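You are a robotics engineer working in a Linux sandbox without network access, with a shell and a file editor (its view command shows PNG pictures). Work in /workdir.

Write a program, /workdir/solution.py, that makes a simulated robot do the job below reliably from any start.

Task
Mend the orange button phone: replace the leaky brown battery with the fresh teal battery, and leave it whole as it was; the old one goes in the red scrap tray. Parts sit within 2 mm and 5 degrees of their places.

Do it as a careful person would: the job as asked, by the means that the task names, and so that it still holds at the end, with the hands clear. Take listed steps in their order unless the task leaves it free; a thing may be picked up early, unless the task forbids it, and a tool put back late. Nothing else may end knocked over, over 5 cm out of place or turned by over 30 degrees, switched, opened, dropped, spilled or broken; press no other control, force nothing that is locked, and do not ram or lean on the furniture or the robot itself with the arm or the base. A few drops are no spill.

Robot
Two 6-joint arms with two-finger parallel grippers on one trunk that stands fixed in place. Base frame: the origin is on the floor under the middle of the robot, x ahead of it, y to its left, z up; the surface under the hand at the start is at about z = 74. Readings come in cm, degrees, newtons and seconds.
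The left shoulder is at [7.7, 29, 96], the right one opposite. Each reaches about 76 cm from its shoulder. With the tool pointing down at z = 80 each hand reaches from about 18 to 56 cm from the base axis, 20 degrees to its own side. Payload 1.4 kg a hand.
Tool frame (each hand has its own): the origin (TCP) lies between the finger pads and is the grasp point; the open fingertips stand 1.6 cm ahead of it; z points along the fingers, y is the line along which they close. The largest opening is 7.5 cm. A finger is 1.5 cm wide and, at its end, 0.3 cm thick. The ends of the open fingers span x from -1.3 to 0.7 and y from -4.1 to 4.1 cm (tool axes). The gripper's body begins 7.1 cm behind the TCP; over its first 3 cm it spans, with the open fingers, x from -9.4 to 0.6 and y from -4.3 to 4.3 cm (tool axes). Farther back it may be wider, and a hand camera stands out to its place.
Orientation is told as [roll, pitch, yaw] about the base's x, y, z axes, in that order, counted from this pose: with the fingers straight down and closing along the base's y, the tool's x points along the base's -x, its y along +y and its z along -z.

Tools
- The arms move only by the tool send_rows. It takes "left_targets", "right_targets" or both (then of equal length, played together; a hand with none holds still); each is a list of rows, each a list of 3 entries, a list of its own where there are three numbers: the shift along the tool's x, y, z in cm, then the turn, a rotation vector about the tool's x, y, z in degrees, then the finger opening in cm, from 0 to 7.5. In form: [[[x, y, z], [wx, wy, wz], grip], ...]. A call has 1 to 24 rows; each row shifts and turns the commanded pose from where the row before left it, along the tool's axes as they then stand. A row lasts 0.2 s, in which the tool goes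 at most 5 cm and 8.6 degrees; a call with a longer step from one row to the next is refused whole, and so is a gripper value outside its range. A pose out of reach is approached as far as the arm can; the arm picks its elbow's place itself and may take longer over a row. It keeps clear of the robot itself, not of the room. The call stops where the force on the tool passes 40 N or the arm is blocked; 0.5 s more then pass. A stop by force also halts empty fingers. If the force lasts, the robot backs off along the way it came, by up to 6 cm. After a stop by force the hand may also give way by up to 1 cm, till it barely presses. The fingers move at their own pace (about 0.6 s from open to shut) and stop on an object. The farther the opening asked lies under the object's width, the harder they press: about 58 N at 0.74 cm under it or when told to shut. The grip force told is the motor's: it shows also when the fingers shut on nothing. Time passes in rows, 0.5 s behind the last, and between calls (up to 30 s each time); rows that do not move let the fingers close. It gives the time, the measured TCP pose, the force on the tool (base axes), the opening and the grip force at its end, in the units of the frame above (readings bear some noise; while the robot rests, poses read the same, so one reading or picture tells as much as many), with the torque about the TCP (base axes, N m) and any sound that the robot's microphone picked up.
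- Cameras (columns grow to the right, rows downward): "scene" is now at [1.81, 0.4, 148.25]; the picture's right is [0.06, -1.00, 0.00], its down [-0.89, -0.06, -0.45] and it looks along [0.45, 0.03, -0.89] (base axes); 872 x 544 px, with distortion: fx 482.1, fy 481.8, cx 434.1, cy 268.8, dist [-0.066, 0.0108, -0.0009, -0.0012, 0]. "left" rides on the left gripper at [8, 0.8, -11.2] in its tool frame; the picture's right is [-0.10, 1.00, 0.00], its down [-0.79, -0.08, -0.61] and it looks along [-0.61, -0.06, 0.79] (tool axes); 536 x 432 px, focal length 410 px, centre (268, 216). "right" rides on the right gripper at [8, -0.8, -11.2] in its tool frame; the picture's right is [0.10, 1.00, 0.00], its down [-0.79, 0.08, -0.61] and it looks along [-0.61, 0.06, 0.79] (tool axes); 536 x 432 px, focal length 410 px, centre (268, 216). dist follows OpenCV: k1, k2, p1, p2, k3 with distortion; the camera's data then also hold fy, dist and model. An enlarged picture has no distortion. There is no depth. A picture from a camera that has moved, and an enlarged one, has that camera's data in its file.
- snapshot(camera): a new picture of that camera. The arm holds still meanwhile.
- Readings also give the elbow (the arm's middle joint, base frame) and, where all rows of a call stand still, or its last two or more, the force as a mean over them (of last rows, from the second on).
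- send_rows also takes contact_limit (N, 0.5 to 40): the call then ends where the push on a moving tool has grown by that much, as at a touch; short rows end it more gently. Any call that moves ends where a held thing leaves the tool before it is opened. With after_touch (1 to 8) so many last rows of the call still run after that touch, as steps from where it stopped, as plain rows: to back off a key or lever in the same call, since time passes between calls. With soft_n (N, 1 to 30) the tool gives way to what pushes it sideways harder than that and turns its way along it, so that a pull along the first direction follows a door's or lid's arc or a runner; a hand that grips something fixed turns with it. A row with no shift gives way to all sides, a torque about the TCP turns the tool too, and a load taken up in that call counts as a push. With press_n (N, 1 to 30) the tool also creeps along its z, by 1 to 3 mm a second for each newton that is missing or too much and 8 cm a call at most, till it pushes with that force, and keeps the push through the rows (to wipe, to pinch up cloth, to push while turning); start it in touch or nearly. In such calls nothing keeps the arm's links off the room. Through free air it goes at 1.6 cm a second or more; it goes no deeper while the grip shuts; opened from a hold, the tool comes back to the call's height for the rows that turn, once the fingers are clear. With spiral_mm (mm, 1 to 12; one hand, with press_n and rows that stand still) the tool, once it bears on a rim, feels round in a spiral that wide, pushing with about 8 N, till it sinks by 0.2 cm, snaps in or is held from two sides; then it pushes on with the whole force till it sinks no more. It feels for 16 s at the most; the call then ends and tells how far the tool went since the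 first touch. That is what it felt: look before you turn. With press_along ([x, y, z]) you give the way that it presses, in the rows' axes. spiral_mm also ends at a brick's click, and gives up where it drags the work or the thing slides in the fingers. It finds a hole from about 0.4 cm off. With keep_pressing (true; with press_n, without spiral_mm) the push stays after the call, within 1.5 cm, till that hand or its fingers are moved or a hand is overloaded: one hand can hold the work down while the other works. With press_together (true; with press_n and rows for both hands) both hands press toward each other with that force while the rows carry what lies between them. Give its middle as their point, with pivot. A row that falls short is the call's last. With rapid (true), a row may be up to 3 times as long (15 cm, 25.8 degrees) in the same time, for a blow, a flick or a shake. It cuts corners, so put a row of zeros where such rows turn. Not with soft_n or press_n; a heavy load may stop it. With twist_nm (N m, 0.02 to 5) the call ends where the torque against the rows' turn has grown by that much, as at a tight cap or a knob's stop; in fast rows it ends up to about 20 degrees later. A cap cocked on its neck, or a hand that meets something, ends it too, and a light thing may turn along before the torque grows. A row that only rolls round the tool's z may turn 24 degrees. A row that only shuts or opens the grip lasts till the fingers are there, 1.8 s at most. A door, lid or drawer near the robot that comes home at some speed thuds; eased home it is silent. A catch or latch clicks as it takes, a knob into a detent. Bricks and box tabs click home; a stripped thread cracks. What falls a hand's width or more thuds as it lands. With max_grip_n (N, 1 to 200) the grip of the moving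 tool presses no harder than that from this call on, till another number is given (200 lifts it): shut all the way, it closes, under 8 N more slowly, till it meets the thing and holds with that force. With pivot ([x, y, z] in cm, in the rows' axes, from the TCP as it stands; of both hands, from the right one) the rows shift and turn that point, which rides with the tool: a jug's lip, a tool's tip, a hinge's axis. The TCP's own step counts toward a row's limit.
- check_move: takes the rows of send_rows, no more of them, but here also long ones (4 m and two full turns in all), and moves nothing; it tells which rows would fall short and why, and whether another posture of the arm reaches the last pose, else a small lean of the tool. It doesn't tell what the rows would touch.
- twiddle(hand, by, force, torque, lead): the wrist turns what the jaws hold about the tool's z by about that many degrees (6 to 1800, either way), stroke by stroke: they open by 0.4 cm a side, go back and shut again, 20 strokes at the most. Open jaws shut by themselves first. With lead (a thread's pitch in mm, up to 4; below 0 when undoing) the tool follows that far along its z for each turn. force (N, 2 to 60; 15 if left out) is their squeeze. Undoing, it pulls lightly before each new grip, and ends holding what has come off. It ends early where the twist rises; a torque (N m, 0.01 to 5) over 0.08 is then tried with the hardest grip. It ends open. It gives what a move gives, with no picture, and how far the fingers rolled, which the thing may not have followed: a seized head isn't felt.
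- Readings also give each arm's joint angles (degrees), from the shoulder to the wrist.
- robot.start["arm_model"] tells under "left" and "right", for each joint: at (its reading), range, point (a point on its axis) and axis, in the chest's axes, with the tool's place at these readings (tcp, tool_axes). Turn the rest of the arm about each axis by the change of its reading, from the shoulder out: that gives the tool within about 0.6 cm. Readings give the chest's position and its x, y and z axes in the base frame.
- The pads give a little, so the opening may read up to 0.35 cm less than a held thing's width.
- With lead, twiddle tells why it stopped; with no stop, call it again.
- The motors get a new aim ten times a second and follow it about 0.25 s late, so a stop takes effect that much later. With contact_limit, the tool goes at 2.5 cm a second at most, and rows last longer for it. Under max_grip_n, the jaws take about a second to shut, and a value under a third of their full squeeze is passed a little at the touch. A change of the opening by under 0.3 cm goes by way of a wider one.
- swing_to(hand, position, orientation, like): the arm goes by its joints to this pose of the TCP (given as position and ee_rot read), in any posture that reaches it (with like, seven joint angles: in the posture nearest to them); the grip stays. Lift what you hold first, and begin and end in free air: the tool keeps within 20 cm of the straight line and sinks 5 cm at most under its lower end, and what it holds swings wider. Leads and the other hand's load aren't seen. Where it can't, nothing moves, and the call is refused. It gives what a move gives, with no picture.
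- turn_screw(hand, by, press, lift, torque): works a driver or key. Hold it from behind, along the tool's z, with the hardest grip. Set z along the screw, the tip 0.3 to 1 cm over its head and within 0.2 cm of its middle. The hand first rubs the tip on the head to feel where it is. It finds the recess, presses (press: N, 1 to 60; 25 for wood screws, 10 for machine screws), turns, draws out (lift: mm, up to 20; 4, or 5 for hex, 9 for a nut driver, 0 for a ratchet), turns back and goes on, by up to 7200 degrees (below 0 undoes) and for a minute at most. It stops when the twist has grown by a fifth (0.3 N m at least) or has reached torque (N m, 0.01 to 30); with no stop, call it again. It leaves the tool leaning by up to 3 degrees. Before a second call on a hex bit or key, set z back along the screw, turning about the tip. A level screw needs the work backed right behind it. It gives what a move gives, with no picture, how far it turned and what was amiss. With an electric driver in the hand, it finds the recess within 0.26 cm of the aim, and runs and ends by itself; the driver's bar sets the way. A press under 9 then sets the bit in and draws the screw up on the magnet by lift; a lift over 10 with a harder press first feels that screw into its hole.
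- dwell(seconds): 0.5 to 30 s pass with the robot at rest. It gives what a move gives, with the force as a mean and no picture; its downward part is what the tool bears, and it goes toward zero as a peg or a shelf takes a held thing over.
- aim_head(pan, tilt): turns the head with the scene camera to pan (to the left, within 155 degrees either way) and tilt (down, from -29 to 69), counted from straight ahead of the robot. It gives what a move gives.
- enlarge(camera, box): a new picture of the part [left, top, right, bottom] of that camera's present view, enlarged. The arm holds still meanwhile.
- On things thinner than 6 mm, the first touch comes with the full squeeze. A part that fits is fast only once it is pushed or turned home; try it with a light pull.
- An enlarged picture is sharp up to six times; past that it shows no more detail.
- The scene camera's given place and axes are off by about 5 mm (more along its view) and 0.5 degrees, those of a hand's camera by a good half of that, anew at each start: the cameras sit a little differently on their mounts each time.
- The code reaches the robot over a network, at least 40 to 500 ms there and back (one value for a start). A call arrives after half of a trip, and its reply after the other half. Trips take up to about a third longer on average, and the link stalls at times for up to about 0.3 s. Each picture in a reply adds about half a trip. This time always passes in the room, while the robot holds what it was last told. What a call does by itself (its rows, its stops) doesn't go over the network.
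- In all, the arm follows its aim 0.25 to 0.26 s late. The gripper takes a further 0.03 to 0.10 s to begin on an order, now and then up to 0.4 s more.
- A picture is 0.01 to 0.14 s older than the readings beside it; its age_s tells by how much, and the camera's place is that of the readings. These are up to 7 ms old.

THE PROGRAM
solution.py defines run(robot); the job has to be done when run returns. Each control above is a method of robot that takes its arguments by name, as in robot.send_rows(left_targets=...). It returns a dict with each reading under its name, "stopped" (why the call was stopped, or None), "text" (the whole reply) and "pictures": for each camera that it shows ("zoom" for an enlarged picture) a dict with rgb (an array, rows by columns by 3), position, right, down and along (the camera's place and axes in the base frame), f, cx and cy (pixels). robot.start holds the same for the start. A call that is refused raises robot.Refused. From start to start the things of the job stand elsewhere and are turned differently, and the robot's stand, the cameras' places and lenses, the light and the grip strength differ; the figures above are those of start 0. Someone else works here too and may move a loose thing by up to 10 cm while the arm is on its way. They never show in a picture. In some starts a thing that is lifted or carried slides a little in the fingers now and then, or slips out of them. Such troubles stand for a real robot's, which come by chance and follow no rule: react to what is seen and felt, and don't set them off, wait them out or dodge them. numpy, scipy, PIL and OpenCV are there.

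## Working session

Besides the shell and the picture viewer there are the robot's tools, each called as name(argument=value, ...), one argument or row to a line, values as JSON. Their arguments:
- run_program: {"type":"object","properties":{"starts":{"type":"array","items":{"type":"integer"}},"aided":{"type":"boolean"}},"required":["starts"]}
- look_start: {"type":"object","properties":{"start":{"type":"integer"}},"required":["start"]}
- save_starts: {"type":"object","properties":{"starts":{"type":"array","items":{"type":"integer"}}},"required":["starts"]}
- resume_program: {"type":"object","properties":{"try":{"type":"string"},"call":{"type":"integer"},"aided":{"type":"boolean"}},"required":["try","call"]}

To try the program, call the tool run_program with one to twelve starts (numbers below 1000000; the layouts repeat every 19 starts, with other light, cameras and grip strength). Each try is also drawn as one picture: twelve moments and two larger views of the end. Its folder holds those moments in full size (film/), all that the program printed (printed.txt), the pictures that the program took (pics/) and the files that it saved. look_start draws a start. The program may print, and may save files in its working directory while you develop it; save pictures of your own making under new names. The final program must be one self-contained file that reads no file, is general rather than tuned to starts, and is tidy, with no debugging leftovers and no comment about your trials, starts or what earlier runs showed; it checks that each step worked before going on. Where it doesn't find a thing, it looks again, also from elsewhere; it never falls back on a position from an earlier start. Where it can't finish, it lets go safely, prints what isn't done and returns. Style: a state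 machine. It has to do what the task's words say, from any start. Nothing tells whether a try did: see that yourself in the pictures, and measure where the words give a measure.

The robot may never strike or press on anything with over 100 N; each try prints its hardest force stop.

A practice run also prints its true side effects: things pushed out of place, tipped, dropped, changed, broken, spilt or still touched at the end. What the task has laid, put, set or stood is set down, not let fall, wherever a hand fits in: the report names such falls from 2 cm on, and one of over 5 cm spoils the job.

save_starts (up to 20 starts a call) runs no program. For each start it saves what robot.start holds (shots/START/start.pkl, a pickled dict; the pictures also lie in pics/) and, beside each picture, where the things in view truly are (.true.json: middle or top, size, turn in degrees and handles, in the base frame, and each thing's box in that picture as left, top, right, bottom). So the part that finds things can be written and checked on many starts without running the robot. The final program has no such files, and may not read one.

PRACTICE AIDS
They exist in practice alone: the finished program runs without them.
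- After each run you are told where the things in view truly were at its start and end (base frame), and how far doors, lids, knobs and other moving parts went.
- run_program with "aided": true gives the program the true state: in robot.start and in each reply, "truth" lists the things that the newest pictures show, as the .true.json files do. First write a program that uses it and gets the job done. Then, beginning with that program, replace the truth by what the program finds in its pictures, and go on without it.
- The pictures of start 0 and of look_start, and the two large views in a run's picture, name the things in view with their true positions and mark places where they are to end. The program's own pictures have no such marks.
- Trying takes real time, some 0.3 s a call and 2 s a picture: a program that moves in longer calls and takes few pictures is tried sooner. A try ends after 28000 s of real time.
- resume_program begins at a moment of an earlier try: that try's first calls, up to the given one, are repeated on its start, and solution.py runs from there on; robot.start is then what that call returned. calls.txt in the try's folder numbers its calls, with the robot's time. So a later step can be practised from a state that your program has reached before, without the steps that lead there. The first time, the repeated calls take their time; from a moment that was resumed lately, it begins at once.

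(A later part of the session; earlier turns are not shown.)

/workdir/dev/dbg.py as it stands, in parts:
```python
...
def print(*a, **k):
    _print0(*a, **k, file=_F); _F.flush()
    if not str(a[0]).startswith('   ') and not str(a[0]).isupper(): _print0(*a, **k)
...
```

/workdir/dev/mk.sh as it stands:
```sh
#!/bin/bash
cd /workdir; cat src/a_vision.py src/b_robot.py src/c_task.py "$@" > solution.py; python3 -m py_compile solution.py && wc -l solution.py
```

```bash
cd /workdir; cat src/c_task.py; cat dev/dbg.py; cat dev/sum.py; cat dev/ed.py
```

```text
# ---------------------------------------------------------------- planning

# How deep the fingertips go beside each part, and how hard they squeeze it.
GRIP_DEPTH = {COVER: 0.45, OLD: 0.3, FRESH: 0.3}
SQUEEZE = {COVER: 25, OLD: 20, FRESH: 20}
# How high a carried part's underside passes above the phone's top, without and with the tray on its way.
OVER_PHONE, OVER_TRAY = 1.2, 2.0


def within(pose, thing, thing_pose, margin):
    """Whether the pose lies over the thing's footprint, grown by this margin."""
    return np.all(abs((inv(thing_pose) @ pose)[:2, 3]) < np.array(thing.size[:2]) / 2 + margin)


def fingertip_on_head(side, yaw, lean, azimuth):
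    """The pose, in the phone's frame, of shut fingers that lean in from one side to hold the head down."""
    leaning = turn(z=azimuth * side) @ turn(y=lean) @ turn(z=(yaw - azimuth) * side)
    return shift(3.0, 0.6 * side) @ leaning @ DOWN @ shift(z=-1.6)


def plan_opening(hands, phone, tray):
    """The hand that lifts the cover, its grip, and the other hand's pose on the head, with most room between them."""
    plans = []
    for lifter in hands:
        holder = lifter.other
        grips = [(pitch, shift(0.2) @ astride(0.65, pitch)) for pitch in (16, 22, 28, 35)]
        grips = [(pitch, grip, lifter.arm.bulk_at(phone @ BACK @ grip, 6)) for pitch, grip in grips
                 if lifter.arm.reaches(phone @ BACK @ grip)]
        for yaw, lean, azimuth in product((-60, -45, -30, -15), (42, 48, 55), (30, 45, 65, 85)) if grips else ():
            touch = fingertip_on_head(holder.side, yaw, lean, azimuth)
            holding = holder.arm.bulk_at(phone @ touch, 0)
            if holding is None or not 55 < azimuth - yaw < 125 or not holder.arm.reaches(phone @ touch):
                continue
            body = holding[holding[:, 3] > 1.2]
            floor = [TABLE + (4 if within(shift(*ball[:3]), TRAY, tray, ball[3] + 1) else 2) for ball in body]
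            headroom = (body[:, 2] - body[:, 3] - floor).min()
            for pitch, grip, lifting in grips:
                room = min(gap(lifting[lifting[:, 3] > 0.95], holding), 3) + 2 * min(headroom, 1)
                plans.append((room - 0.03 * (lean + abs(pitch - 28)), lifter, grip, touch))
    if not plans:
        raise Trouble("the two hands cannot both reach the phone")
    return max(plans, key=lambda plan: plan[0])[1:]


def grips_on(hands, part, pose):
    """The hands and grips that reach a part, the most upright first."""
    for way, pitch, hand in product((0, 180), (0, 12, 25), hands):
        grip = turn(z=way) @ astride(GRIP_DEPTH[part], pitch)
        if hand.arm.reaches(pose @ grip):
            yield hand, grip


def first_in_reach(hand, grip, goals):
    return next((goal for goal in goals if hand.arm.reaches(goal @ grip)), None)


# ---------------------------------------------------------------- the job

State = Enum("State", "PREPARE SURVEY LIFT_COVER TAKE_PART PUT_ASIDE SCRAP_OLD SEAT_FRESH SEAT_COVER FASTEN_COVER "
                      "INSPECT RECOVER GIVE_UP DONE")
DELIVERY = {OLD: State.SCRAP_OLD, FRESH: State.SEAT_FRESH, COVER: State.SEAT_COVER}
HOME = {FRESH: BAY, COVER: BACK}
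MOST_TROUBLES, MOST_IN_ONE_STATE = 20, 7


class Repair:
    """The job as a state machine. Each state has a method of its name, which gives the next state."""

    def __init__(self, robot):
        self.link = Link(robot)
        self.hands = right, left = Hand(self.link, "right"), Hand(self.link, "left")
        right.pair_with(left)
        left.pair_with(right)
        self.head = Head(self.link, self.hands)
        self.hand = right  # the one at work
        self.overview = self.phone = self.tray = None
        self.to_do = [OLD, FRESH, COVER]  # the parts that have yet to get to their places
        self.closed, self.cover_aside = True, False
        self.troubles, self.failed = Counter(), None

    def step(self, state):
        try:
            return getattr(self, state.name.lower())()
        except Trouble as trouble:
            print(f"  trouble: {trouble}")
            self.troubles[state] += 1
            self.failed = state
            hopeless = sum(self.troubles.values()) >= MOST_TROUBLES or self.troubles[state] >= MOST_IN_ONE_STATE
            return State.GIVE_UP if hopeless else State.RECOVER

    # Helpers

    def locate(self, *things, hints=()):
        """The first of these things that is found, and its pose. The head looks round, then the hands do."""
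        for hand in self.hands:
            hand.park()
        for pan, tilt in ((0, 62), (25, 58), (-25, 58)):
            self.head.aim(pan, tilt)
            view = self.head.look()
            self.overview = self.overview if pan else view
            for thing in things:
                pose = self.head.find(thing, view, hints)
                if pose is not None:
                    return thing, pose
        for hand, y in product(self.hands, (28, 8)):
            hand.other.park()
            hand.go(shift(38, y * hand.side, TABLE + 14) @ DOWN, within=2)
            view = hand.look()
            for thing in things:
                seen = search(view, thing, (36, y * hand.side, TABLE + thing.top), 20)
                if seen.quality > GOOD:
                    hand.park()
                    return thing, seen.pose
        raise Trouble(f"the {things[0].name} is nowhere to be seen")

    def goals_for(self, part):
        if part is OLD:
            return [shift(*self.tray[:2, 3], TABLE + 1) @ turn(z=way + yaw) for yaw in (0, -25, 25, -50, 50) for way in (0, 180)]
        return [self.phone @ HOME[part]]

    def resting_place(self, hand, part, grip, shunned=()):
        """A free place that this grip reaches, and from which some hand can take the part on to its goal."""
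        points = [point for point in free_places(self.overview, self.phone)
                  if all(apart(shift(*point), other) > 7 for other in shunned)]
        for yaws in ((0, 30, -30), (70, -70)):
            for point, yaw in product(points, yaws):
                pose = shift(*point) @ shift(z=part.size[2]) @ turn(z=heading(self.phone) + yaw)
                if hand.arm.reaches(pose @ grip) and self.direct_grip(part, pose):
                    return pose
        return None

    def direct_grip(self, part, pose):
        """A hand and a grip that take the part from here to its goal, or None."""
        return next(((hand, grip) for hand, grip in grips_on(self.hands, part, pose)
                     if first_in_reach(hand, grip, self.goals_for(part)) is not None), None)

    def choose_grip(self, part, pose, aside):
        """A hand, its grip and the state that follows: straight to the goal, or else by way of a free place."""
        direct = None if aside else self.direct_grip(part, pose)
        if direct:
            return *direct, DELIVERY[part]
        for hand, grip in grips_on(self.hands, part, pose):
            if self.resting_place(hand, part, grip) is not None:
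                return hand, grip, State.PUT_ASIDE
        raise Trouble(f"no hand can take the {part.name} to its place")

    def carry(self, goal):
        start = self.hand.pose @ self.hand.hold
        way = [shift(*point) for point in np.linspace(start[:3, 3], goal[:3, 3], 20)]
        room = OVER_TRAY if any(within(point, TRAY, self.tray, 6) for point in way) else OVER_PHONE
        self.hand.carry(goal, self.phone[2, 3] + room)

    def carry_to_phone(self, spot_on_it):
        """Bring the held part over the phone, also where that has been moved meanwhile."""
        for _ in range(3):
            self.carry(self.phone @ spot_on_it)
            before, self.phone = self.phone, self.hand.track(OPEN, self.phone)
            if apart(before, self.phone) < 1.5:
                return
            if not self.hand.arm.reaches(self.phone @ spot_on_it @ inv(self.hand.hold)):
                break
        raise Trouble("the phone has moved out of the hand's reach")

    def cover_error(self):
        """How far the held cover is from its place."""
        self.phone = self.hand.track(OPEN, self.phone)
        return offset(inv(self.phone) @ self.hand.pose @ self.hand.hold, BACK)

    def check_battery(self):
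        """Make sure, from close above, that the fresh battery lies flat in its bay."""
        view = self.hand.look()
        self.phone = self.hand.track(OPEN, self.phone, view)
        fresh = follow(view, FRESH, self.phone @ BAY, TRACKED)
        error = offset(inv(self.phone) @ fresh.pose, BAY) if fresh.quality > FAIR else np.full(6, np.inf)
        if np.any(abs(error) > (0.2, 0.2, 0.14, 2, 2, 4)):
            self.to_do = [FRESH, COVER]
            raise Trouble("the fresh battery does not lie in its bay")

    # States

    def prepare(self):
        for hand in self.hands:
            hand.park()
            hand.calibrate()
        return State.SURVEY

    def survey(self):
        """With both hands out of the way, see how things stand and choose the next step."""
        _, self.tray = self.locate(TRAY)
        if OLD in self.to_do and self.cover_aside and holds_old_battery(self.overview, self.tray):
            self.to_do.remove(OLD)
        may_be_hidden = self.phone is not None and not self.cover_aside
        look, pose = self.locate(CLOSED, OPEN, COVER) if may_be_hidden else self.locate(CLOSED, OPEN)
        self.closed = look is CLOSED
        self.phone = self.phone if look is COVER else pose
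        if not self.to_do:
            return State.INSPECT
        return State.LIFT_COVER if self.closed and FRESH in self.to_do else State.TAKE_PART

    def lift_cover(self):
        """One fingertip holds the phone's head down while the other hand pulls the cover off its catch."""
        lifter, grip, touch = plan_opening(self.hands, self.phone, self.tray)
        self.hand, holder, self.cover_aside = lifter, lifter.other, False
        holder.asked_opening, lifter.asked_opening = 5.0, 7.3
        standby = shift(2, 4 * holder.side) @ touch
        held = still(CLOSED, self.phone, holder.hover(CLOSED, self.phone, standby))
        holder.jaws(0, 3, max_grip_n=20)
        self.phone = still(CLOSED, self.phone, lifter.hover(CLOSED, self.phone, BACK @ grip))
        self.phone = lifter.straddle(CLOSED, self.phone, BACK @ grip, COVER.size[1])
        lifter.clasp(COVER, self.phone @ BACK, 30)
        held = holder.track(CLOSED, held)
        holder.way_out = shift(z=HOVER) @ held @ standby
        holder.go(held @ shift(0.5, 0, 1.5) @ touch, 1.0)
        held = holder.align(CLOSED, held, shift(z=0.5) @ touch, (0.3, 0.4, 0.4))
        holder.press(10, -held[:3, 2], keep_pressing=True)
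        lifter.move(shift(z=2.8) @ lifter.pose, 0.3)
        if self.link.catch != "pop" and self.cover_error()[2] < 0.6:
            raise Trouble("the cover does not come off")
        lifter.go(self.phone @ shift(-0.5, 3.5 * lifter.side, 2.3) @ BACK @ inv(lifter.hold), 0.7)
        holder.park()
        self.link.catch = "pop"
        return State.PUT_ASIDE

    def take_part(self):
        """Pick up the next part; first, though, a cover that lies astray."""
        aside = not self.closed and not self.cover_aside
        part = COVER if aside else self.to_do[0]
        _, pose = self.locate(part, hints=[self.phone @ BAY] if part is OLD and not self.closed else [])
        for _ in range(3):
            self.hand, grip, following = self.choose_grip(part, pose, aside)
            hand = self.hand
            hand.other.park()
            hand.asked_opening = part.size[1] + 2.5
            if following in (State.SEAT_FRESH, State.SEAT_COVER) and not self.closed:
                self.phone = still(OPEN, self.phone, hand.hover(OPEN, self.phone, HOME[part] @ grip))
                if part is COVER:
                    self.check_battery()
            guess, pose = pose, hand.hover(part, pose, grip)
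            if not has_moved(guess, pose):
                self.cover_aside = self.cover_aside and part is not COVER
                hand.clasp(part, hand.straddle(part, pose, grip, part.size[1]), SQUEEZE[part])
                return State.FASTEN_COVER if part is COVER and self.closed else following
        raise Trouble(f"the {part.name} does not stay in one place")

    def put_aside(self):
        hand, part, shunned = self.hand, self.hand.part, []
        while len(shunned) < 4 and (goal := self.resting_place(hand, part, inv(hand.hold), shunned)) is not None:
            self.carry(goal)
            if hand.look().share("table", goal @ shift(z=-part.size[2]), 4.2, 3.2) > 0.85:
                hand.set_down()
                self.cover_aside = self.cover_aside or part is COVER
                return State.SURVEY
            shunned.append(goal)
        raise Trouble(f"there is no free place for the {part.name}")

    def scrap_old(self):
        hand = self.hand
        for _ in range(4):
            goal = first_in_reach(hand, inv(hand.hold), self.goals_for(OLD))
            if goal is None:
                break
            self.carry(goal)
            view, rim = hand.look(), shift(z=TRAY.size[2] - 1) @ goal
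            if view.share("red", rim, 4.2, 3.7) > 0.95:
                laid = hand.set_down()
                if not within(hand.track(OLD, laid), OLD, laid, 0):
                    raise Trouble("the old battery has not stayed in the tray")
                self.to_do.remove(OLD)
                return State.SURVEY
            seen = next(spot(view, TRAY, rim[:3, 3], 16, 16, least=0.1), None)
            if seen is None:
                break
            self.tray = seen.pose
        raise Trouble("the tray is no longer where the hand can get at it")

    def seat_fresh(self):
        self.carry_to_phone(BAY)
        self.phone = self.hand.seat(self.phone, BAY, 0.6, (0.14, 0.12))
        self.hand.release()
        self.hand.rise(3)
        self.check_battery()
        self.to_do.remove(FRESH)
        return State.SURVEY

    def seat_cover(self):
        """The cover comes down a little short of the phone's head, so that it cannot catch on it."""
        self.carry_to_phone(shift(-1) @ BACK)
        self.phone = self.hand.seat(self.phone, shift(-0.25) @ BACK, 0.8, (0.22, 0.16))
        return State.FASTEN_COVER

    def fasten_cover(self):
        """Slide the cover home. Unless its catch is heard, press it and try it with a light pull."""
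        hand = self.hand
        for force in (0, 0, 0, 8, 0, 0, 16):
            if self.link.catch == "snap":
                break
            self.cover_error()
            hand.nudge(self.phone @ shift(z=-0.1) @ BACK @ inv(hand.hold))
            if force:
                hand.press(force, -self.phone[:3, 2])
                hand.lift_off()
                if abs(self.cover_error()[2]) < 0.2:
                    self.link.catch = "snap"
                    hand.lower()
        if self.link.catch != "snap":
            raise Trouble("the cover's catch does not take")
        hand.release()
        hand.rise(3)
        self.to_do.remove(COVER)
        return State.SURVEY

    def inspect(self):
        if not self.closed:
            self.to_do.append(COVER)
            raise Trouble("the phone is not closed")
        if not holds_old_battery(self.overview, self.tray) and not within(self.locate(OLD)[1], TRAY, self.tray, -1):
            self.to_do.append(OLD)
            raise Trouble("the old battery is not in the tray")
        print("The phone has its fresh battery and is closed; the old battery is in the scrap tray.")
        return State.DONE

    def recover(self):
        """Free the hands. A part that is surely loose goes to a free place; any other is set down where it is."""
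        hand = self.hand
        hand.other.park()
        if hand.part and self.failed in (State.SCRAP_OLD, State.SEAT_FRESH, State.SEAT_COVER) and self.link.catch != "snap":
            return State.PUT_ASIDE
        if hand.part:
            hand.set_down()
        elif hand.pose[2, 3] < TABLE + 7:
            hand.jaws(min(max(hand.opening, hand.asked_opening) + 0.5, 7.5), 3)
        return State.SURVEY if all(each.mount is not None for each in self.hands) else State.PREPARE

    def give_up(self):
        for hand in (self.hand.other, self.hand):
            with suppress(Trouble):
                if hand.part:
                    hand.set_down()
                hand.park()
        print("Not done:", ", ".join(f"the {part.name} is not in its place" for part in self.to_do) or "the last check")
        return State.DONE


def run(robot):
    repair, state = Repair(robot), State.PREPARE
    while state is not State.DONE:
        print(state.name)
        state = repair.step(state)


# ======== development logging ========
import sys as _sys, pickle as _pickle, time as _time
np.set_printoptions(precision=2, suppress=True, linewidth=200)
_F = open('log.txt', 'w'); _print0 = print
def print(*a, **k):
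    _print0(*a, **k, file=_F); _F.flush()
    if not str(a[0]).startswith('   ') and not str(a[0]).isupper(): _print0(*a, **k)
_LOG = []; _N = [0]; _TRUTH = {}
def _who(d=2):
    f = _sys._getframe(d); names = []
    while f and len(names) < 3:
        if not f.f_code.co_name.startswith(('<', '_')): names.append(f.f_code.co_name)
        f = f.f_back
    return '<'.join(names)
def _tr(r):
    for t in r.get('truth', []) or []:
        if 'centre' in t and any(k in t['name'] for k in ('phone', 'battery', 'tray', 'pad')) and 'leaflet' not in t['name']:
            v = (t['centre'], t['yaw'] + 90, t['tilt'], t['foot_top_z'])
            if _TRUTH.get(t['name']) != v: print('        TRUE', t['name'], *v)
            _TRUTH[t['name']] = v
_act0 = Link.act
def _act(self, control, **a):
    r = _act0(self, control, **a)
    h = 'left' if 'left_targets' in a else 'right' if 'right_targets' in a else None
    if h:
        extra = [l for l in r['text'].split('\n') if not l.startswith(('left_', 'right_', 'chest', 'head', 'clock', 'left joints', 'right joints')) and l.strip()]
        rows = np.array([[*x[0], *x[1]] for x in a[h + '_targets']])
        print('      %s t%.0f %s n%d by' % (h[0].upper(), r['clock'], _who(3), len(rows)), rows.sum(0), '->', r[h + '_position'], r[h + '_ee_rot'], 'F', r[h + '_ft_force'], 'w', r[h + '_width'], (r['stopped'] or '')[:60], [e[:100] for e in extra if 'stopped in row' not in e] or '')
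    _tr(r); return r
Link.act = _act
def _picture(self, camera, box=None):
    r = self.robot.snapshot(camera=camera) if box is None else self.robot.enlarge(camera=camera, box=[float(e) for e in box])
    _N[0] += 1; _tr(r); p = r['pictures'][camera if box is None else 'zoom']; _LAST[:] = [p]
    return p
_LAST = []
Link.picture = _picture
_vinit = View.__init__
def _vi(self, picture, pose=None):
    _vinit(self, picture, pose); self.n = _N[0]; self.meta = {k: v for k, v in picture.items() if k != 'rgb'}
View.__init__ = _vi
def _note(kind, view, thing, guess, s, doubt=None):
    _LOG.append(dict(kind=kind, n=view.n, meta=view.meta, cam=view.pose, hidden=np.packbits(view.hidden), thing=thing.name, guess=guess, pose=s.pose, q=s.quality, doubt=doubt, truth=dict(_TRUTH)))
    print('    #%d %s %s q%.2f' % (view.n, kind, thing.name, s.quality), to_six(s.pose) if s.pose is not None else None, _who(3))
_follow0, _rec0, _off0, _spot0 = follow, recognise, offset, spot
_holds0 = holds_old_battery
def holds_old_battery(view, tray):
    s = _holds0(view, tray); print('    #%d holds_old' % view.n, s); return s
def follow(view, thing, last, doubt):
    s = _follow0(view, thing, last, doubt); _note('follow', view, thing, last, s, doubt); return s
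def recognise(view, thing, rough):
    s = _rec0(view, thing, rough); _note('recognise', view, thing, rough, s); return s
def spot(view, thing, *a, **k):
    s = list(islice(_spot0(view, thing, *a, **k), 30)); print('    #%d spot %s' % (view.n, thing.name), [(round(x.quality, 2), to_six(x.pose)[[0, 1, 5]]) for x in s[:4]]); return iter(s)
def offset(a, b):
    e = _off0(a, b)
    if _sys._getframe(1).f_code.co_name not in ('solve', 'move', 'nudge'): print('   ERR', e, _who())
    return e
_share0 = View.share
def _share(self, colour, *a):
    s = _share0(self, colour, *a); print('    #%d share %s %.2f' % (self.n, colour, s)); return s
View.share = _share
_run0 = run
def run(robot):
    _tr(robot.start)
    try: _run0(robot)
    finally: _pickle.dump(_LOG, open('log.pkl', 'wb')); print('pictures', _N[0])
import sys,re,glob,numpy as np
runs=sorted(sum((glob.glob('/workdir/runs/%s*'%a) for a in sys.argv[1:]),[]),key=lambda r:(r.split('/')[-1][:3],int(r.split('start')[1])))
AB=dict(PREPARE='P',SURVEY='s',LIFT_COVER='LIFT',TAKE_PART='take',PUT_ASIDE='aside',SCRAP_OLD='SCRAP',SEAT_FRESH='FRESH',SEAT_COVER='COVER',FASTEN_COVER='FAST',INSPECT='I',RECOVER='REC',GIVE_UP='GIVEUP')
for r in runs:
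    out=[];cur=None;T={};chk=[];fm=0
    for l in open(r+'/log.txt'):
        l=l.rstrip()
        if l in AB: cur=[AB[l],0,'']; out.append(cur)
        elif ' nudge<' in l or '<nudge<' in l: cur[1]+=1
        if 'heard' in l: cur[2]+='('+','.join(re.findall(r"heard: ([^']*)",l))+')'
        if l.startswith('  trouble'): cur[2]+='[!'+l[11:60]+']'
        m=re.match(r'\s+TRUE (.*?) \[(.*?)\] (\S+) (\S+)',l)
        if m: T[m[1]]=(np.array(eval(m[2])),float(m[3]),float(m[4]))
        m=re.search(r' F \[(.*?)\]',l)
        if m: fm=max(fm,np.linalg.norm(eval(m[1])))
        if 'ERR' in l and 'check_battery' in l: chk.append(np.array(l.split('[')[1].split(']')[0].split(),float))
    s=int(r.split('start')[1])
    print('%s L%d:'%(r.split('/')[-1],s%19),' '.join(a+(str(n) if n else '')+x for a,n,x in out if a not in 'Ps' or x),'| Fmax %.0f'%fm,'chk',np.round(np.abs(chk).max(0),2) if chk else '')
class Ed:
    def __init__(s,p): s.p='/workdir/'+p; s.s=open(s.p).read()
    def rep(s,a,b):
        assert s.s.count(a)==1,(s.s.count(a),a); s.s=s.s.replace(a,b); return s
    def span(s,a,b,new):
        assert s.s.count(a)==1,(s.s.count(a),a); i=s.s.index(a); j=s.s.index(b,i) if b else len(s.s); s.s=s.s[:i]+new+s.s[j:]; return s
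    def __enter__(s): return s
    def __exit__(s,t,*a):
        if t is None: open(s.p,'w').write(s.s)
```

```bash
cd /workdir; cat dev/rp.py; cat dev/t24.py; cat dev/t28.py; cat dev/t25.py; ls runs | tail -20; ls dev
```

```text
"""replay helpers"""
import json,sys,glob,pickle,os
exec(open('/workdir/src/a_vision.py').read()+open('/workdir/src/b_robot.py').read()+open('/workdir/src/c_task.py').read())
np.set_printoptions(precision=2,suppress=True,linewidth=200)
THINGS={t.name:t for t in (CLOSED,OPEN,COVER,OLD,FRESH,TRAY)}
def files(run): return sorted((f for f in glob.glob(run+'/pics/*.png') if not os.path.basename(f).startswith('000')),key=lambda f:int(os.path.basename(f).split('_')[0]))
def log(run): return pickle.load(open(run+'/log.pkl','rb'))
def view_of(run,e):
    p=dict(e['meta']); p['rgb']=cv2.imread(files(run)[e['n']-1])[:,:,::-1]; v=View(p,e['cam'])
    v.hidden=np.unpackbits(e['hidden'])[:v.hidden.size].reshape(v.hidden.shape); return v
def overlay(v,thing,pose,k=3,crop=True):
    im=cv2.resize(np.ascontiguousarray((v.rgb*np.where(v.hidden,.6,1)[...,None])[:,:,::-1].astype('u1')),None,fx=k,fy=k,interpolation=cv2.INTER_CUBIC)
    edges=thing.models[0](place(inv(pose),v.pose[:3,3])); found,normals,seen,met=trace(v,edges,pose,2)
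    px=v.project(place(pose,edges[:,:3])); ok=met&(abs(((px-found)*normals).sum(1))<1)
    for p,s,o in zip(px,seen,ok): cv2.circle(im,tuple(int(x) for x in (p+.5)*k),1,(0,255,0) if o else (0,0,255) if s else (128,128,128),-1)
    if crop:
        c=(px.min(0)+px.max(0))/2*k; r=max((px.max(0)-px.min(0)).max()/2*k+25,60)
        im=cv2.getRectSubPix(im,(int(2*r),int(2*r)),tuple(map(float,c))); im=cv2.resize(im,(500,500))
    return im
def sheet(ims,cols=3,out='/workdir/v/m.jpg'):
    while len(ims)%cols: ims.append(ims[0]*0)
    cv2.imwrite(out,np.vstack([np.hstack(ims[i:i+cols]) for i in range(0,len(ims),cols)]))
exec(open('/workdir/dev/rp.py').read())
fs=sorted(glob.glob('runs/02[34]_start*/survey.pkl'),key=lambda f:int(f.split('start')[1].split('/')[0]))
class R: pass
for f in fs:
    d=pickle.load(open(f,'rb')); v=View(d['view'][0]); v.hidden=d['view'][1]
    r=R(); r.start=d['start']; J=Repair(r); J.phone=d['closed phone']; J.tray=d['scrap tray']; J.overview=v
    lifter,grip,touch=plan_opening(J.hands,J.phone,J.tray)
    rest=J.resting_place(lifter,COVER,grip)
    o=[int(f.split('start')[1].split('/')[0])%19,holds_old_battery(v,J.tray),lifter.name,to_six(rest)[[0,1,5]].round(),'tray',J.tray[:2,3].round()]
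    for part,pose in ((OLD,J.phone@BAY),(FRESH,d['fresh battery']),(COVER,rest)):
        h,g,nxt=J.choose_grip(part,pose,False); goal=first_in_reach(h,g,J.goals_for(part))
        o+=['|',h.name[0],round(to_six(g@DOWN)[4]),None if goal is None else round(heading(goal)),nxt.name[:4]]
    print(*o)
def load(f):
    p=json.load(open(f[:-4]+'.json')); p['rgb']=cv2.imread(f)[:,:,::-1]; return View(p)
for s in (38,39,40,41):
    o=[]
    for f in sorted(glob.glob(f'runs/027_start{s}/pics/*scene.png'))[1:12]:
        v=load(f); o.append(int(holds_old_battery(v,next(spot(v,TRAY,(44,0,75.5),26,46)).pose)))
    print(o)
exec(open('/workdir/dev/rp.py').read())
fs=sorted(glob.glob('runs/02[34]_start*/survey.pkl'),key=lambda f:int(f.split('start')[1].split('/')[0]))
class R: pass
def bend(h,g): return '%3d'%h.arm.solve(g)[2] if h.arm.reaches(g) else '  .'
print('L   bay: R(0,12,25) L(0,12,25) | fresh R, L | tray R, L | open: lifter holder')
for f in fs:
    d=pickle.load(open(f,'rb')); r=R(); r.start=d['start']; J=Repair(r); ph=d['closed phone']; tr=d['scrap tray']
    o=['%2d'%(int(f.split('start')[1].split('/')[0])%19)]
    for pose in (ph@BAY,d['fresh battery'],shift(*tr[:2,3],75)):
        for h in J.hands: o+=[''.join(bend(h,pose@astride(.3,p))+' ' for p in (0,12,25)),',']
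        o+=['|']
    l,g,t=plan_opening(J.hands,ph,tr); o+=[l.name[0],round(to_six(g@DOWN)[4]),bend(l,ph@BACK@g),bend(l.other,ph@t)]
    print(*o)
exec(open('/workdir/dev/rp.py').read())
ims=[]
for a in sys.argv[1:]:
    r,n,*k=a.split(':'); run=glob.glob('/workdir/runs/'+r)[0]
    es=[e for e in log(run) if e['n']==int(n)]
    if not es: ims.append(cv2.resize(cv2.imread(files(run)[int(n)-1]),(500,500))); continue
    e=es[int(k[0]) if k else 0]; v=view_of(run,e); im=overlay(v,THINGS[e['thing']],e['pose'])
    cv2.putText(im,'%s %s q%.2f'%(a,e['thing'],e['q']),(4,14),0,.5,(0,255,255),1); ims.append(im)
sheet(ims,3)
024_start32
024_start33
024_start34
024_start35
024_start36
024_start37
025_start0
026_start0
027_start38
027_start39
027_start40
027_start41
028_start42
028_start43
028_start44
028_start45
028_start46
028_start48
028_start49
028_start50
bundle.py
dbg.py
e1.py
e12.py
e13.py
e14.py
e15.py
e16.py
e17.py
e18.py
e19.py
e2.py
e3.py
e4.py
e5.py
e6.py
e7.py
e8.py
e9.py
ed.py
fing1.py
fing2.py
kin0.py
last.sh
lib0.py
lib1.py
lib2.py
mk.sh
mont.py
ov.py
p1.py
p2.py
rp.py
sum.py
t1.py
t10.py
t11.py
t12.py
t13.py
t14.py
t15.py
t16.py
t17.py
t18.py
t19.py
t2.py
t20.py
t21.py
t22.py
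t23.py
t24.py
t25.py
t26.py
t27.py
t28.py
t3.py
t4.py
t5.py
t6.py
t7.py
t8.py
t9.py
vis0.py
```

```bash
cd /workdir; python3 dev/sum.py 027 028; awk '/^FASTEN_COVER/{f=1} f{print; n++} n>45{exit}' runs/027_start41/log.txt | cut -c1-230
```

```text
027_start38 L0: LIFT4(pop) aside take2 SCRAP take3 FRESH5 take3 COVER16(snap) FAST I[!the old battery is nowhere to be seen] REC I[!the old battery is nowhere to be seen] REC I[!the old battery is nowhere to be seen] REC I[!the old battery is nowhere to be seen] REC I[!the old battery is nowhere to be seen] REC I[!the old battery is nowhere to be seen] REC I[!the old battery is nowhere to be seen] GIVEUP | Fmax 9 chk [0.03 0.06 0.09 0.09 0.1  0.13]
027_start39 L1: LIFT7(pop) aside take3 SCRAP take2 FRESH9 take3 COVER8(snap) FAST I[!the old battery is nowhere to be seen] REC I[!the old battery is nowhere to be seen] REC I[!the old battery is nowhere to be seen] REC I[!the old battery is nowhere to be seen] REC I[!the old battery is nowhere to be seen] REC I[!the old battery is nowhere to be seen] REC I[!the old battery is nowhere to be seen] GIVEUP | Fmax 9 chk [0.1  0.05 0.06 0.04 0.21 0.06]
027_start40 L2: LIFT3(pop) aside take2 SCRAP[!the left hand does not see the old battery] REC take[!the old battery is nowhere to be seen] REC take[!the old battery is nowhere to be seen] REC take[!the old battery is nowhere to be seen] REC take[!the old battery is nowhere to be seen] REC take[!the old battery is nowhere to be seen] REC take[!the old battery is nowhere to be seen] REC take[!the old battery is nowhere to be seen] GIVEUP | Fmax 8 chk 
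027_start41 L3: LIFT4(pop) aside take5 SCRAP take4 FRESH5 take5 COVER11 FAST4 I | Fmax 9 chk [0.02 0.03 0.1  0.12 0.17 0.12]
028_start42 L4: LIFT4(pop) aside take2 SCRAP take2 FRESH8 take3 COVER3 FAST4(snap) I | Fmax 11 chk [0.08 0.04 0.06 0.11 0.1  0.08]
028_start43 L5: P[!the left camera does not show its fingers clearly] REC P[!the left camera does not show its fingers clearly] REC P[!the left camera does not show its fingers clearly] REC P[!the left camera does not show its fingers clearly] REC P[!the left camera does not show its fingers clearly] REC LIFT4[!the cover is not seen properly in the fingers] REC LIFT5(pop) aside take5[!the left hand does not see the old battery] REC take6 SCRAP take4 FRESH5 take5 COVER5 FAST4(snap) I | Fmax 9 chk [0.04 0.05 0.09 0.05 0.19 0.09]
028_start44 L6: LIFT3(pop) aside[!the right arm was stopped: stopped in row 2 (righ] REC[!the right arm was stopped: stopped in row 2 (righ] REC[!the right arm was stopped: stopped in row 2 (righ] REC[!the right arm was stopped: stopped in row 2 (righ] REC[!the right arm was stopped: stopped in row 2 (righ] REC[!the right arm was stopped: stopped in row 2 (righ] REC[!the right arm was stopped: stopped in row 2 (righ] REC[!the right arm was stopped: stopped in row 2 (righ] GIVEUP | Fmax 37 chk 
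028_start45 L7: LIFT6(pop) aside take3 SCRAP take3 FRESH11 take3 COVER5 FAST4(snap) I | Fmax 19 chk [0.04 0.06 0.05 0.06 0.16 0.1 ]
028_start46 L8: LIFT3(pop) aside take3 SCRAP take2 FRESH5 take1[!the cover has moved] REC take2 aside take4 COVER8 FAST2(snap) I | Fmax 11 chk [0.02 0.05 0.09 0.15 0.13 0.06]
028_start48 L10: LIFT4(pop) aside[!the cover is not seen properly in the fingers] REC take3 aside take2 SCRAP take3 FRESH8 take4 COVER5(snap) FAST I | Fmax 25 chk [0.05 0.05 0.12 0.09 0.26 0.05]
028_start49 L11: LIFT5(pop) aside take2 SCRAP take6 FRESH6 take2 COVER19 FAST2(snap) I | Fmax 11 chk [0.01 0.03 0.08 0.02 0.1  0.21]
028_start50 L12: LIFT3(pop) aside take4 SCRAP take3 FRESH9 take2 COVER6(snap) FAST I | Fmax 31 chk [0.05 0.05 0.07 0.   0.08 0.05]
FASTEN_COVER
        TRUE orange battery cover [35.9, -12.5, 75.7] 14.0 0 [75.3, 76.1]
    #99 follow cover q0.96 [ 35.72 -11.62  76.17   3.92  -3.49  11.88] look<track<cover_error
    #99 follow open phone q0.94 [ 37.69 -11.21  76.13   4.14  -1.6   12.14] track<cover_error<fasten_cover
   ERR [-0.2   0.03  0.11 -0.42 -1.86 -0.19] cover_error<fasten_cover<step
      R t248 move<nudge<fasten_cover n3 by [-0.25  0.01  0.08 -0.42  1.83 -0.2 ] -> [36.29, -11.61, 77.27] [4.0, -0.9, 11.9] F [-3.0, -0.3, 1.4] w 4.75  
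        TRUE orange button phone [37.8, -12.0, 75.5] 14.0 1 [74.6, 76.3]
        TRUE fresh teal battery [36.4, -12.4, 75.7] 14.0 1 [75.4, 76.1]
        TRUE orange battery cover [36.1, -12.5, 75.8] 14.0 1 [75.4, 76.3]
    #100 follow cover q0.73 [ 36.01 -11.61  76.23   4.13  -2.03  11.87] look<track<cover_error
    #100 follow open phone q0.96 [ 37.8  -11.2   76.15   4.26  -1.35  12.02] track<cover_error<fasten_cover
   ERR [-0.03 -0.02  0.14 -0.2  -0.66 -0.12] cover_error<fasten_cover<step
      R t250 move<nudge<fasten_cover n3 by [-0.03  0.01  0.17 -0.18  0.66 -0.07] -> [36.36, -11.56, 77.22] [3.9, -0.4, 12.1] F [-0.5, -0.6, 2.2] w 4.75  
        TRUE orange button phone [37.9, -12.0, 75.4] 14.0 1 [74.6, 76.3]
        TRUE fresh teal battery [36.5, -12.4, 75.7] 14.0 1 [75.4, 76.0]
        TRUE orange battery cover [36.2, -12.4, 75.8] 14.0 1 [75.4, 76.3]
    #101 follow cover q0.84 [ 36.07 -11.55  76.12   3.97  -0.89  12.24] look<track<cover_error
    #101 follow open phone q0.97 [ 37.85 -11.16  76.13   4.22  -1.28  12.22] track<cover_error<fasten_cover
   ERR [-0.02 -0.01  0.05 -0.2   0.41  0.01] cover_error<fasten_cover<step
      R t251 move<nudge<fasten_cover n3 by [-0.12  0.05 -0.15 -0.35 -0.93 -0.04] -> [36.37, -11.53, 77.19] [4.1, -0.5, 12.1] F [0.3, 0.6, 2.6] w 4.75  
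        TRUE orange button phone [37.9, -12.0, 75.4] 14.0 1 [74.6, 76.2]
        TRUE fresh teal battery [36.5, -12.4, 75.6] 14.0 1 [75.3, 75.9]
        TRUE orange battery cover [36.2, -12.4, 75.7] 14.0 1 [75.3, 76.2]
    #102 follow cover q0.89 [ 36.08 -11.52  76.09   4.25  -1.35  12.27] look<track<cover_error
    #102 follow open phone q0.95 [ 37.85 -11.13  76.16   4.25  -1.36  12.3 ] track<cover_error<fasten_cover
   ERR [-0.01 -0.   -0.01 -0.    0.01 -0.03] cover_error<fasten_cover<step
      R t253 move<nudge<fasten_cover n3 by [ 0.18 -0.07  0.39  0.15  0.55  0.02] -> [36.39, -11.53, 77.13] [4.1, -0.6, 12.1] F [0.4, -0.5, 2.9] w 4.75  
        TRUE orange button phone [37.9, -12.0, 75.3] 14.0 1 [74.6, 76.1]
        TRUE orange battery cover [36.2, -12.4, 75.7] 14.0 1 [75.3, 76.1]
      R t256 press<fasten_cover<step n12 by [0. 0. 0. 0. 0. 0.] -> [36.37, -11.5, 77.03] [4.1, -0.6, 12.1] F [-0.6, 0.0, 9.2] w 4.75  
      R t258 move<lift_off<fasten_cover n4 by [-0.28  0.18 -1.41 -0.17 -0.6  -0.04] -> [36.42, -11.55, 77.2] [4.2, -0.7, 12.1] F [2.1, 1.4, 2.4] w 4.75  
      R t259 move<lift_off<fasten_cover n3 by [-0.01  0.07 -1.    0.   -0.    0.  ] -> [36.36, -11.58, 77.36] [4.2, -0.6, 12.1] F [1.6, 0.9, -1.3] w 4.75  
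        TRUE orange button phone [37.9, -12.0, 75.4] 14.0 1 [74.6, 76.2]
        TRUE fresh teal battery [36.5, -12.4, 75.7] 14.0 1 [75.4, 75.9]
        TRUE orange battery cover [36.2, -12.4, 75.8] 14.0 1 [75.4, 76.2]
      R t260 move<lift_off<fasten_cover n3 by [-0.01  0.07 -1.   -0.    0.   -0.  ] -> [36.4, -11.57, 78.31] [4.2, -0.7, 12.1] F [0.4, 0.8, -2.0] w 4.75  
        TRUE orange button phone [38.0, -12.0, 76.4] 14.0 1 [75.6, 77.2]
        TRUE fresh teal battery [36.5, -12.4, 76.6] 14.0 1 [76.3, 76.9]
        TRUE orange battery cover [36.2, -12.4, 76.8] 14.0 1 [76.3, 77.2]
    #103 follow cover q0.87 [ 36.12 -11.56  77.2    4.41  -1.79  12.28] look<track<cover_error
    #103 follow open phone q0.26 [ 38.22 -11.16  76.18   4.23  -1.36  12.12] track<cover_error<fasten_cover
    #103 follow open phone q1.00 [ 37.93 -11.16  77.26   4.39  -1.4   12.34] seek<track<cover_error
   ERR [-0.06 -0.   -0.   -0.03 -0.39 -0.04] cover_error<fasten_cover<step
      R t262 move<lower<fasten_cover n4 by [ 0.26 -0.16  1.21  0.16  0.6   0.04] -> [36.32, -11.54, 77.68] [4.2, -0.7, 12.1] F [0.2, 0.5, -0.5] w 4.75  
        TRUE orange button phone [37.9, -12.0, 75.8] 14.0 1 [75.0, 76.6]
        TRUE fresh teal battery [36.4, -12.4, 76.1] 14.0 1 [75.8, 76.4]
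```

```bash
cd /workdir; python3 dev/t28.py; grep -n "lower" runs/028_start44/log.txt | head -24 | cut -c1-230
```

```text
L   bay: R(0,12,25) L(0,12,25) | fresh R, L | tray R, L | open: lifter holder
 0  96 101 105  ,  57  80 100  , | 103 111 119  ,   .   .  67  , |   .   .   .  , 120 133 147  , | l -28 105  80
 1  93  97 100  ,  58  81 101  , | 104 115 125  ,   .   .  43  , |   .   .   .  , 129   .   .  , | l -28 106  81
 2  69  80  90  ,  42  70  92  , |  68  86 103  ,   .   .   .  , |   .   .   .  ,   .   .  69  , | l -28  97  52
 3 100 114 130  ,   .   .  52  , |  98 113 129  ,   .   .   .  , |   .   .   .  , 102 116 131  , | r -35 141  72
 4  99 102 102  ,  41  71  94  , | 106 116 127  ,   .   .   .  , |   .   .   .  ,  80  98 115  , | l -28  99  93
 5  70  89 107  ,  47  61  73  , |  59  82 102  ,   .   .   .  , |   .   .   .  ,  70  90 109  , | r -28 112  35
 6  87 104 121  ,   .   .  44  , |  61  83 104  ,   .   .   .  , |  42  62  77  , 105 117 130  , | r -35 133  71
 7   .  63  83  ,   .   .  56  , |  74  88 102  ,   .   .   .  , |   .   .   .  ,   .   .  66  , | l -35  76  67
 8 127 132 136  ,   .  45  75  , | 132 142 153  ,   .   .   .  , |  82   .   .  , 113   .   .  , | l -28  81 103
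 9  80  95 109  ,  73  86  98  , |  62  83 103  ,   .   .  45  , |   .   .   .  , 138   .   .  , | r -35 119  75
10 105 119 134  ,   .   .   .  , |  70  89 108  ,   .   .   .  , |  44  66  83  ,  80  95 110  , | r -35 146  39
11  87  97 107  ,   .  50  78  , |  94 107 120  ,   .   .   .  , |   .   .   .  ,  92 107 123  , | l -28  83  66
12 109 123 137  ,  68  71  73  , | 103 117 132  ,   .   .   .  , |   .  58  73  , 107 119 132  , | r -28 141  62
13   .   .  70  ,  82  95 108  , |  40  67  88  ,   .  55  77  , |   .   .   .  , 142   .   .  , | r -35  86  74
14 117 129 142  ,   .   .  53  , | 107 120 135  ,   .   .   .  , |   .  60  76  , 101 113 127  , | l -28  56  77
15  80  92 104  ,   .  67  87  , |  96 109 122  ,   .   .   .  , |   .   .   .  , 126 138   .  , | l -28  92  47
16  96 102 107  ,  51  76  96  , |  93 106 119  ,   .   .   .  , |   .   .   .  ,  74  92 110  , | l -28 101  74
17  95 102 109  ,  61  81 100  , | 101 109 117  ,   .   .  61  , |   .   .  43  , 111 124 137  , | l -28 104  65
18  95 109 124  ,   .   .   .  , |  97 111 125  ,   .   .   .  , |   .   .   .  , 106 119 133  , | l -35  47  62
70:      R t61 move<lower<set_down n3 by [ 0.61  0.07  0.59 -0.19  0.53  0.14] -> [27.89, -17.22, 78.35] [-0.1, -35.1, 49.1] F [0.2, -0.1, 0.3] w 4.71  
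72:      R t62 move<lower<set_down n2 by [ 0.35  0.    0.49  0.   -0.    0.  ] -> [27.84, -17.22, 77.76] [0.0, -35.1, 49.2] F [-0.1, 0.1, 0.7] w 4.71  
74:      R t63 move<lower<set_down n2 by [ 0.35  0.    0.49  0.    0.   -0.  ] -> [27.85, -17.13, 77.24] [0.0, -35.1, 49.2] F [0.7, -0.7, 1.0] w 4.71  
76:      R t64 move<lower<set_down n2 by [ 0.35 -0.    0.49  0.    0.   -0.  ] -> [27.87, -17.07, 76.67] [0.0, -35.2, 49.3] F [0.6, -0.6, 0.2] w 4.71  
78:      R t65 move<lower<set_down n2 by [ 0.35 -0.    0.49  0.   -0.   -0.  ] -> [27.85, -17.06, 76.09] [0.0, -35.3, 49.3] F [0.3, -0.5, 2.2] w 4.71  
80:      R t66 move<lower<set_down n2 by [ 0.35 -0.    0.49 -0.    0.   -0.  ] -> [27.81, -17.08, 75.76] [-0.1, -35.4, 49.3] F [-5.8, -6.4, 17.5] w 4.71  
82:      R t67 move<lower<set_down n2 by [0.35 0.   0.49 0.   0.   0.  ] -> [27.8, -17.16, 75.63] [0.9, -36.1, 48.5] F [-8.3, -12.0, 33.5] w 4.71  
84:      R t68 move<lower<set_down n2 by [ 0.35 -0.01  0.48  0.   -0.    0.  ] -> [27.79, -17.15, 75.71] [1.3, -36.5, 48.2] F [-2.4, -1.6, 6.0] w 4.71 stopped in row 2 (right hand): the force on the tool passed  ['stops so far: 1,
87:      R t69 move<lower<set_down n2 by [ 0.36 -0.01  0.48 -0.   -0.   -0.  ] -> [27.8, -17.16, 75.66] [1.2, -37.0, 48.2] F [-7.8, -9.4, 27.5] w 4.71  ['stops so far: 1, the hardest at 48 N']
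88:      R t70 move<lower<set_down n2 by [ 0.36 -0.01  0.48  0.    0.   -0.  ] -> [27.78, -17.18, 75.69] [1.8, -37.8, 47.8] F [-0.6, -1.0, 4.7] w 4.71 stopped in row 2 (right hand): the force on the tool passed  ['stops so far: 2,
91:      R t71 move<lower<set_down n2 by [ 0.37 -0.01  0.47 -0.    0.    0.  ] -> [27.77, -17.17, 75.64] [1.7, -38.0, 47.8] F [-8.0, -7.5, 26.0] w 4.74  ['stops so far: 2, the hardest at 48 N']
92:      R t72 move<lower<set_down n2 by [ 0.37 -0.01  0.47  0.    0.    0.  ] -> [27.75, -17.18, 75.69] [1.9, -38.7, 47.7] F [-1.6, -0.8, 2.9] w 4.73 stopped in row 2 (right hand): the force on the tool passed  ['stops so far: 3,
96:      R t73 move<lower<set_down n2 by [ 0.38 -0.02  0.47  0.    0.   -0.  ] -> [27.75, -17.19, 75.64] [1.8, -39.3, 47.7] F [-7.5, -7.7, 23.1] w 4.73  ['stops so far: 3, the hardest at 48 N']
97:      R t74 move<lower<set_down n2 by [ 0.38 -0.01  0.46  0.   -0.    0.  ] -> [27.74, -17.2, 75.68] [2.0, -40.3, 47.5] F [-1.0, 0.4, 2.1] w 4.71 stopped in row 2 (right hand): the force on the tool passed  ['stops so far: 4, t
101:      R t75 move<lower<set_down n2 by [ 0.39 -0.02  0.46  0.    0.   -0.  ] -> [27.75, -17.19, 75.63] [1.8, -40.7, 47.5] F [-7.9, -9.4, 25.0] w 4.71  ['stops so far: 4, the hardest at 48 N']
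102:      R t76 move<lower<set_down n2 by [ 0.39 -0.01  0.45 -0.    0.   -0.  ] -> [27.75, -17.19, 75.68] [2.0, -41.2, 47.4] F [-1.1, 0.2, 1.7] w 4.71 stopped in row 2 (right hand): the force on the tool passed  ['stops so far: 5,
105:      R t77 move<lower<set_down n2 by [ 0.4  -0.02  0.45  0.    0.    0.  ] -> [27.86, -17.15, 75.7] [2.0, -41.7, 47.4] F [0.9, -0.1, 1.6] w 4.71 stopped in row 2 (right hand): the force on the tool passed  ['stops so far: 6, 
109:      R t78 move<lower<set_down n2 by [ 0.4  -0.02  0.45  0.    0.    0.  ] -> [28.04, -17.16, 75.7] [1.9, -42.6, 47.3] F [-0.6, 1.1, -0.5] w 4.71 stopped in row 2 (right hand): the force on the tool passed  ['stops so far: 7,
113:      R t79 move<lower<set_down n2 by [ 0.41 -0.01  0.44  0.    0.    0.  ] -> [28.21, -16.93, 75.65] [1.6, -44.1, 47.7] F [-5.3, -4.7, 15.9] w 4.72  ['stops so far: 7, the hardest at 48 N']
115:      R t80 move<lower<set_down n2 by [ 0.42 -0.01  0.43 -0.   -0.    0.  ] -> [28.37, -16.86, 75.7] [2.0, -44.8, 47.4] F [-0.8, 0.1, -0.3] w 4.7 stopped in row 2 (right hand): the force on the tool passed  ['stops so far: 8, 
119:      R t81 move<lower<set_down n2 by [ 0.42 -0.01  0.43  0.    0.    0.  ] -> [28.62, -16.71, 75.63] [1.8, -46.2, 47.7] F [-6.2, -3.2, 11.8] w 4.72  ['stops so far: 8, the hardest at 48 N']
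121:      R t82 move<lower<set_down n2 by [ 0.43 -0.01  0.42  0.    0.   -0.  ] -> [28.9, -16.47, 75.58] [1.7, -47.5, 47.8] F [-6.2, -6.5, 20.0] w 4.7  ['stops so far: 8, the hardest at 48 N']
123:      R t83 move<lower<set_down n2 by [ 0.28 -0.1   0.48  0.07 -0.21 -0.09] -> [28.95, -16.39, 75.63] [2.1, -48.4, 47.6] F [0.1, -0.3, 1.7] w 4.7 stopped in row 2 (right hand): the force on the tool passed  ['stops so far: 9, 
```

```bash
cd /workdir; cat > dev/e20.py <<'E'


def run(robot):
    r = robot.snapshot(camera='left'); print(sorted(r)); print(r['text'])
    r = robot.enlarge(camera='scene', box=[100., 100., 300., 225.]); print(sorted(r)); print(r['text'])
E
dev/mk.sh dev/e20.py
python3 - <<'E'
import glob,re,numpy as np
rows=[]
for f in glob.glob('/workdir/runs/02[5678]_*/log.txt'):
    prev=None
    for l in open(f):
        m=re.match(r'\s+([LR]) t\d+ (\S+) n\d+ by \[.*?\] -> \[(.*?)\] \[.*?\] F \[(.*?)\]',l)
        if not m: continue
        p=np.array(eval(m[3]));F=np.array(eval(m[4]))
        if 'lower' in m[2] and prev is not None and prev[0]==m[1] and 'start44' not in f: rows.append((prev[1][2]-p[2],F[2]))
        prev=(m[1],p)
rows=np.array(rows)
for lo,hi in ((-2,0),(0,.1),(.1,.2),(.2,.3),(.3,.45),(.45,.55),(.55,2)):
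    s=rows[(rows[:,0]>=lo)&(rows[:,0]<hi),1]; print(lo,hi,len(s),np.percentile(s,[0,10,50,90,100]) if len(s) else '')
E
awk '/^LIFT_COVER/{f++} f==1{print}' runs/028_start43/log.txt | grep -v "#" | tail -32 | cut -c1-220
```

```text
1149 solution.py
-2 0 25 [-0.3   0.14  1.7   3.6   8.2 ]
0 0.1 51 [-0.1  0.3  5.6 13.8 28.7]
0.1 0.2 14 [-1.6   0.07  3.5   9.04 18.5 ]
0.2 0.3 2 [1.2  1.24 1.4  1.56 1.6 ]
0.3 0.45 11 [-0.9 -0.1  0.8  4.8  6.7]
0.45 0.55 29 [-1.2  -0.56  0.3   1.52  2.2 ]
0.55 2 77 [-1.8  -0.64  0.4   1.1   2.1 ]
        TRUE orange battery cover [39.9, -5.9, 76.9] 19.0 7 [76.1, 77.8]
      R t87 move<lower<set_down n3 by [ 0.76 -0.08  0.81  0.16  0.59 -0.09] -> [40.67, -5.77, 78.4] [0.1, -32.1, 19.8] F [1.8, 0.6, -1.1] w 4.7  
        TRUE orange button phone [42.4, -5.0, 76.8] 18.0 5 [75.6, 78.0]
        TRUE orange battery cover [40.7, -5.5, 77.3] 19.0 5 [76.6, 78.0]
      R t88 move<lower<set_down n2 by [ 0.32 -0.    0.51  0.    0.    0.  ] -> [40.75, -5.76, 78.05] [0.2, -32.4, 19.7] F [0.1, 0.2, -0.1] w 4.7  
        TRUE orange button phone [42.5, -4.9, 76.5] 18.0 4 [75.4, 77.7]
        TRUE orange battery cover [40.8, -5.5, 77.0] 19.0 4 [76.3, 77.7]
      R t89 move<lower<set_down n2 by [ 0.32 -0.    0.51  0.   -0.   -0.  ] -> [40.79, -5.72, 77.51] [0.2, -32.4, 19.8] F [-0.3, 0.5, -0.1] w 4.7  
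        TRUE orange button phone [42.5, -4.9, 76.0] 18.0 4 [74.8, 77.1]
        TRUE orange battery cover [40.8, -5.4, 76.5] 19.0 4 [75.8, 77.1]
      R t90 move<lower<set_down n2 by [ 0.32 -0.    0.51 -0.   -0.   -0.  ] -> [41.04, -5.56, 77.14] [0.5, -33.2, 19.6] F [0.1, -0.4, 0.7] w 4.7  
        TRUE orange button phone [42.8, -4.7, 75.7] 18.0 4 [74.6, 76.8]
        TRUE orange battery cover [41.1, -5.2, 76.1] 19.0 4 [75.5, 76.8]
      R t91 move<lower<set_down n2 by [ 0.33 -0.    0.5   0.   -0.    0.  ] -> [41.48, -5.28, 76.97] [0.8, -34.4, 19.4] F [-0.4, -0.2, 1.6] w 4.7  
        TRUE orange button phone [43.2, -4.3, 75.6] 18.0 2 [74.6, 76.6]
        TRUE orange battery cover [41.6, -4.9, 76.0] 19.0 2 [75.4, 76.6]
      R t92 move<lower<set_down n2 by [ 0.34 -0.01  0.5  -0.   -0.   -0.  ] -> [41.75, -5.07, 76.83] [0.9, -35.3, 19.2] F [0.4, -0.1, 2.9] w 4.7  
        TRUE orange button phone [43.6, -4.2, 75.5] 18.0 2 [74.6, 76.4]
        TRUE orange battery cover [41.9, -4.7, 75.9] 19.0 2 [75.4, 76.4]
      R t93 move<lower<set_down n2 by [ 0.35 -0.01  0.49 -0.    0.    0.  ] -> [41.9, -4.97, 76.64] [0.8, -35.7, 19.3] F [-1.8, 0.2, 4.2] w 4.7  
        TRUE orange button phone [43.8, -4.1, 75.4] 18.0 1 [74.6, 76.1]
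        TRUE orange battery cover [42.1, -4.6, 75.7] 19.0 1 [75.3, 76.1]
      R t94 move<lower<set_down n4 by [-1.13  0.11 -1.09 -0.15 -0.59  0.1 ] -> [41.81, -5.06, 76.87] [0.3, -34.7, 19.5] F [-0.4, -0.2, -0.3] w 4.7  
        TRUE orange button phone [43.6, -4.2, 75.4] 18.0 1 [74.6, 76.3]
        TRUE orange battery cover [41.9, -4.8, 75.8] 19.0 1 [75.4, 76.3]
      R t96 jaws<release<set_down n3 by [0. 0. 0. 0. 0. 0.] -> [41.66, -5.15, 76.77] [0.2, -34.3, 19.6] F [-0.3, -0.8, -1.1] w 5.52  
        TRUE orange button phone [43.6, -4.2, 75.3] 18.0 0 [74.6, 76.1]
        TRUE orange battery cover [41.9, -4.8, 75.7] 19.0 0 [75.3, 76.1]
      R t98 move<go<rise n6 by [-2.82  0.01 -4.13 -0.    0.   -0.  ] -> [41.27, -5.49, 81.23] [-0.2, -33.3, 19.8] F [-0.5, -0.9, 0.3] w 5.52  
      R t98 move<go<rise n1 by [-0.78  0.21 -0.17 -0.34 -1.19  0.2 ] -> [41.46, -5.22, 81.83] [0.3, -34.1, 19.5] F [1.4, -0.2, -0.1] w 5.52  
SURVEY
      R t101 move<go<park n11 by [ 11.5  -27.47 -21.47  12.36  32.97  38.54] -> [24.17, -34.12, 96.56] [0.4, 0.1, -20.0] F [0.2, 1.0, -0.6] w 5.52  
```

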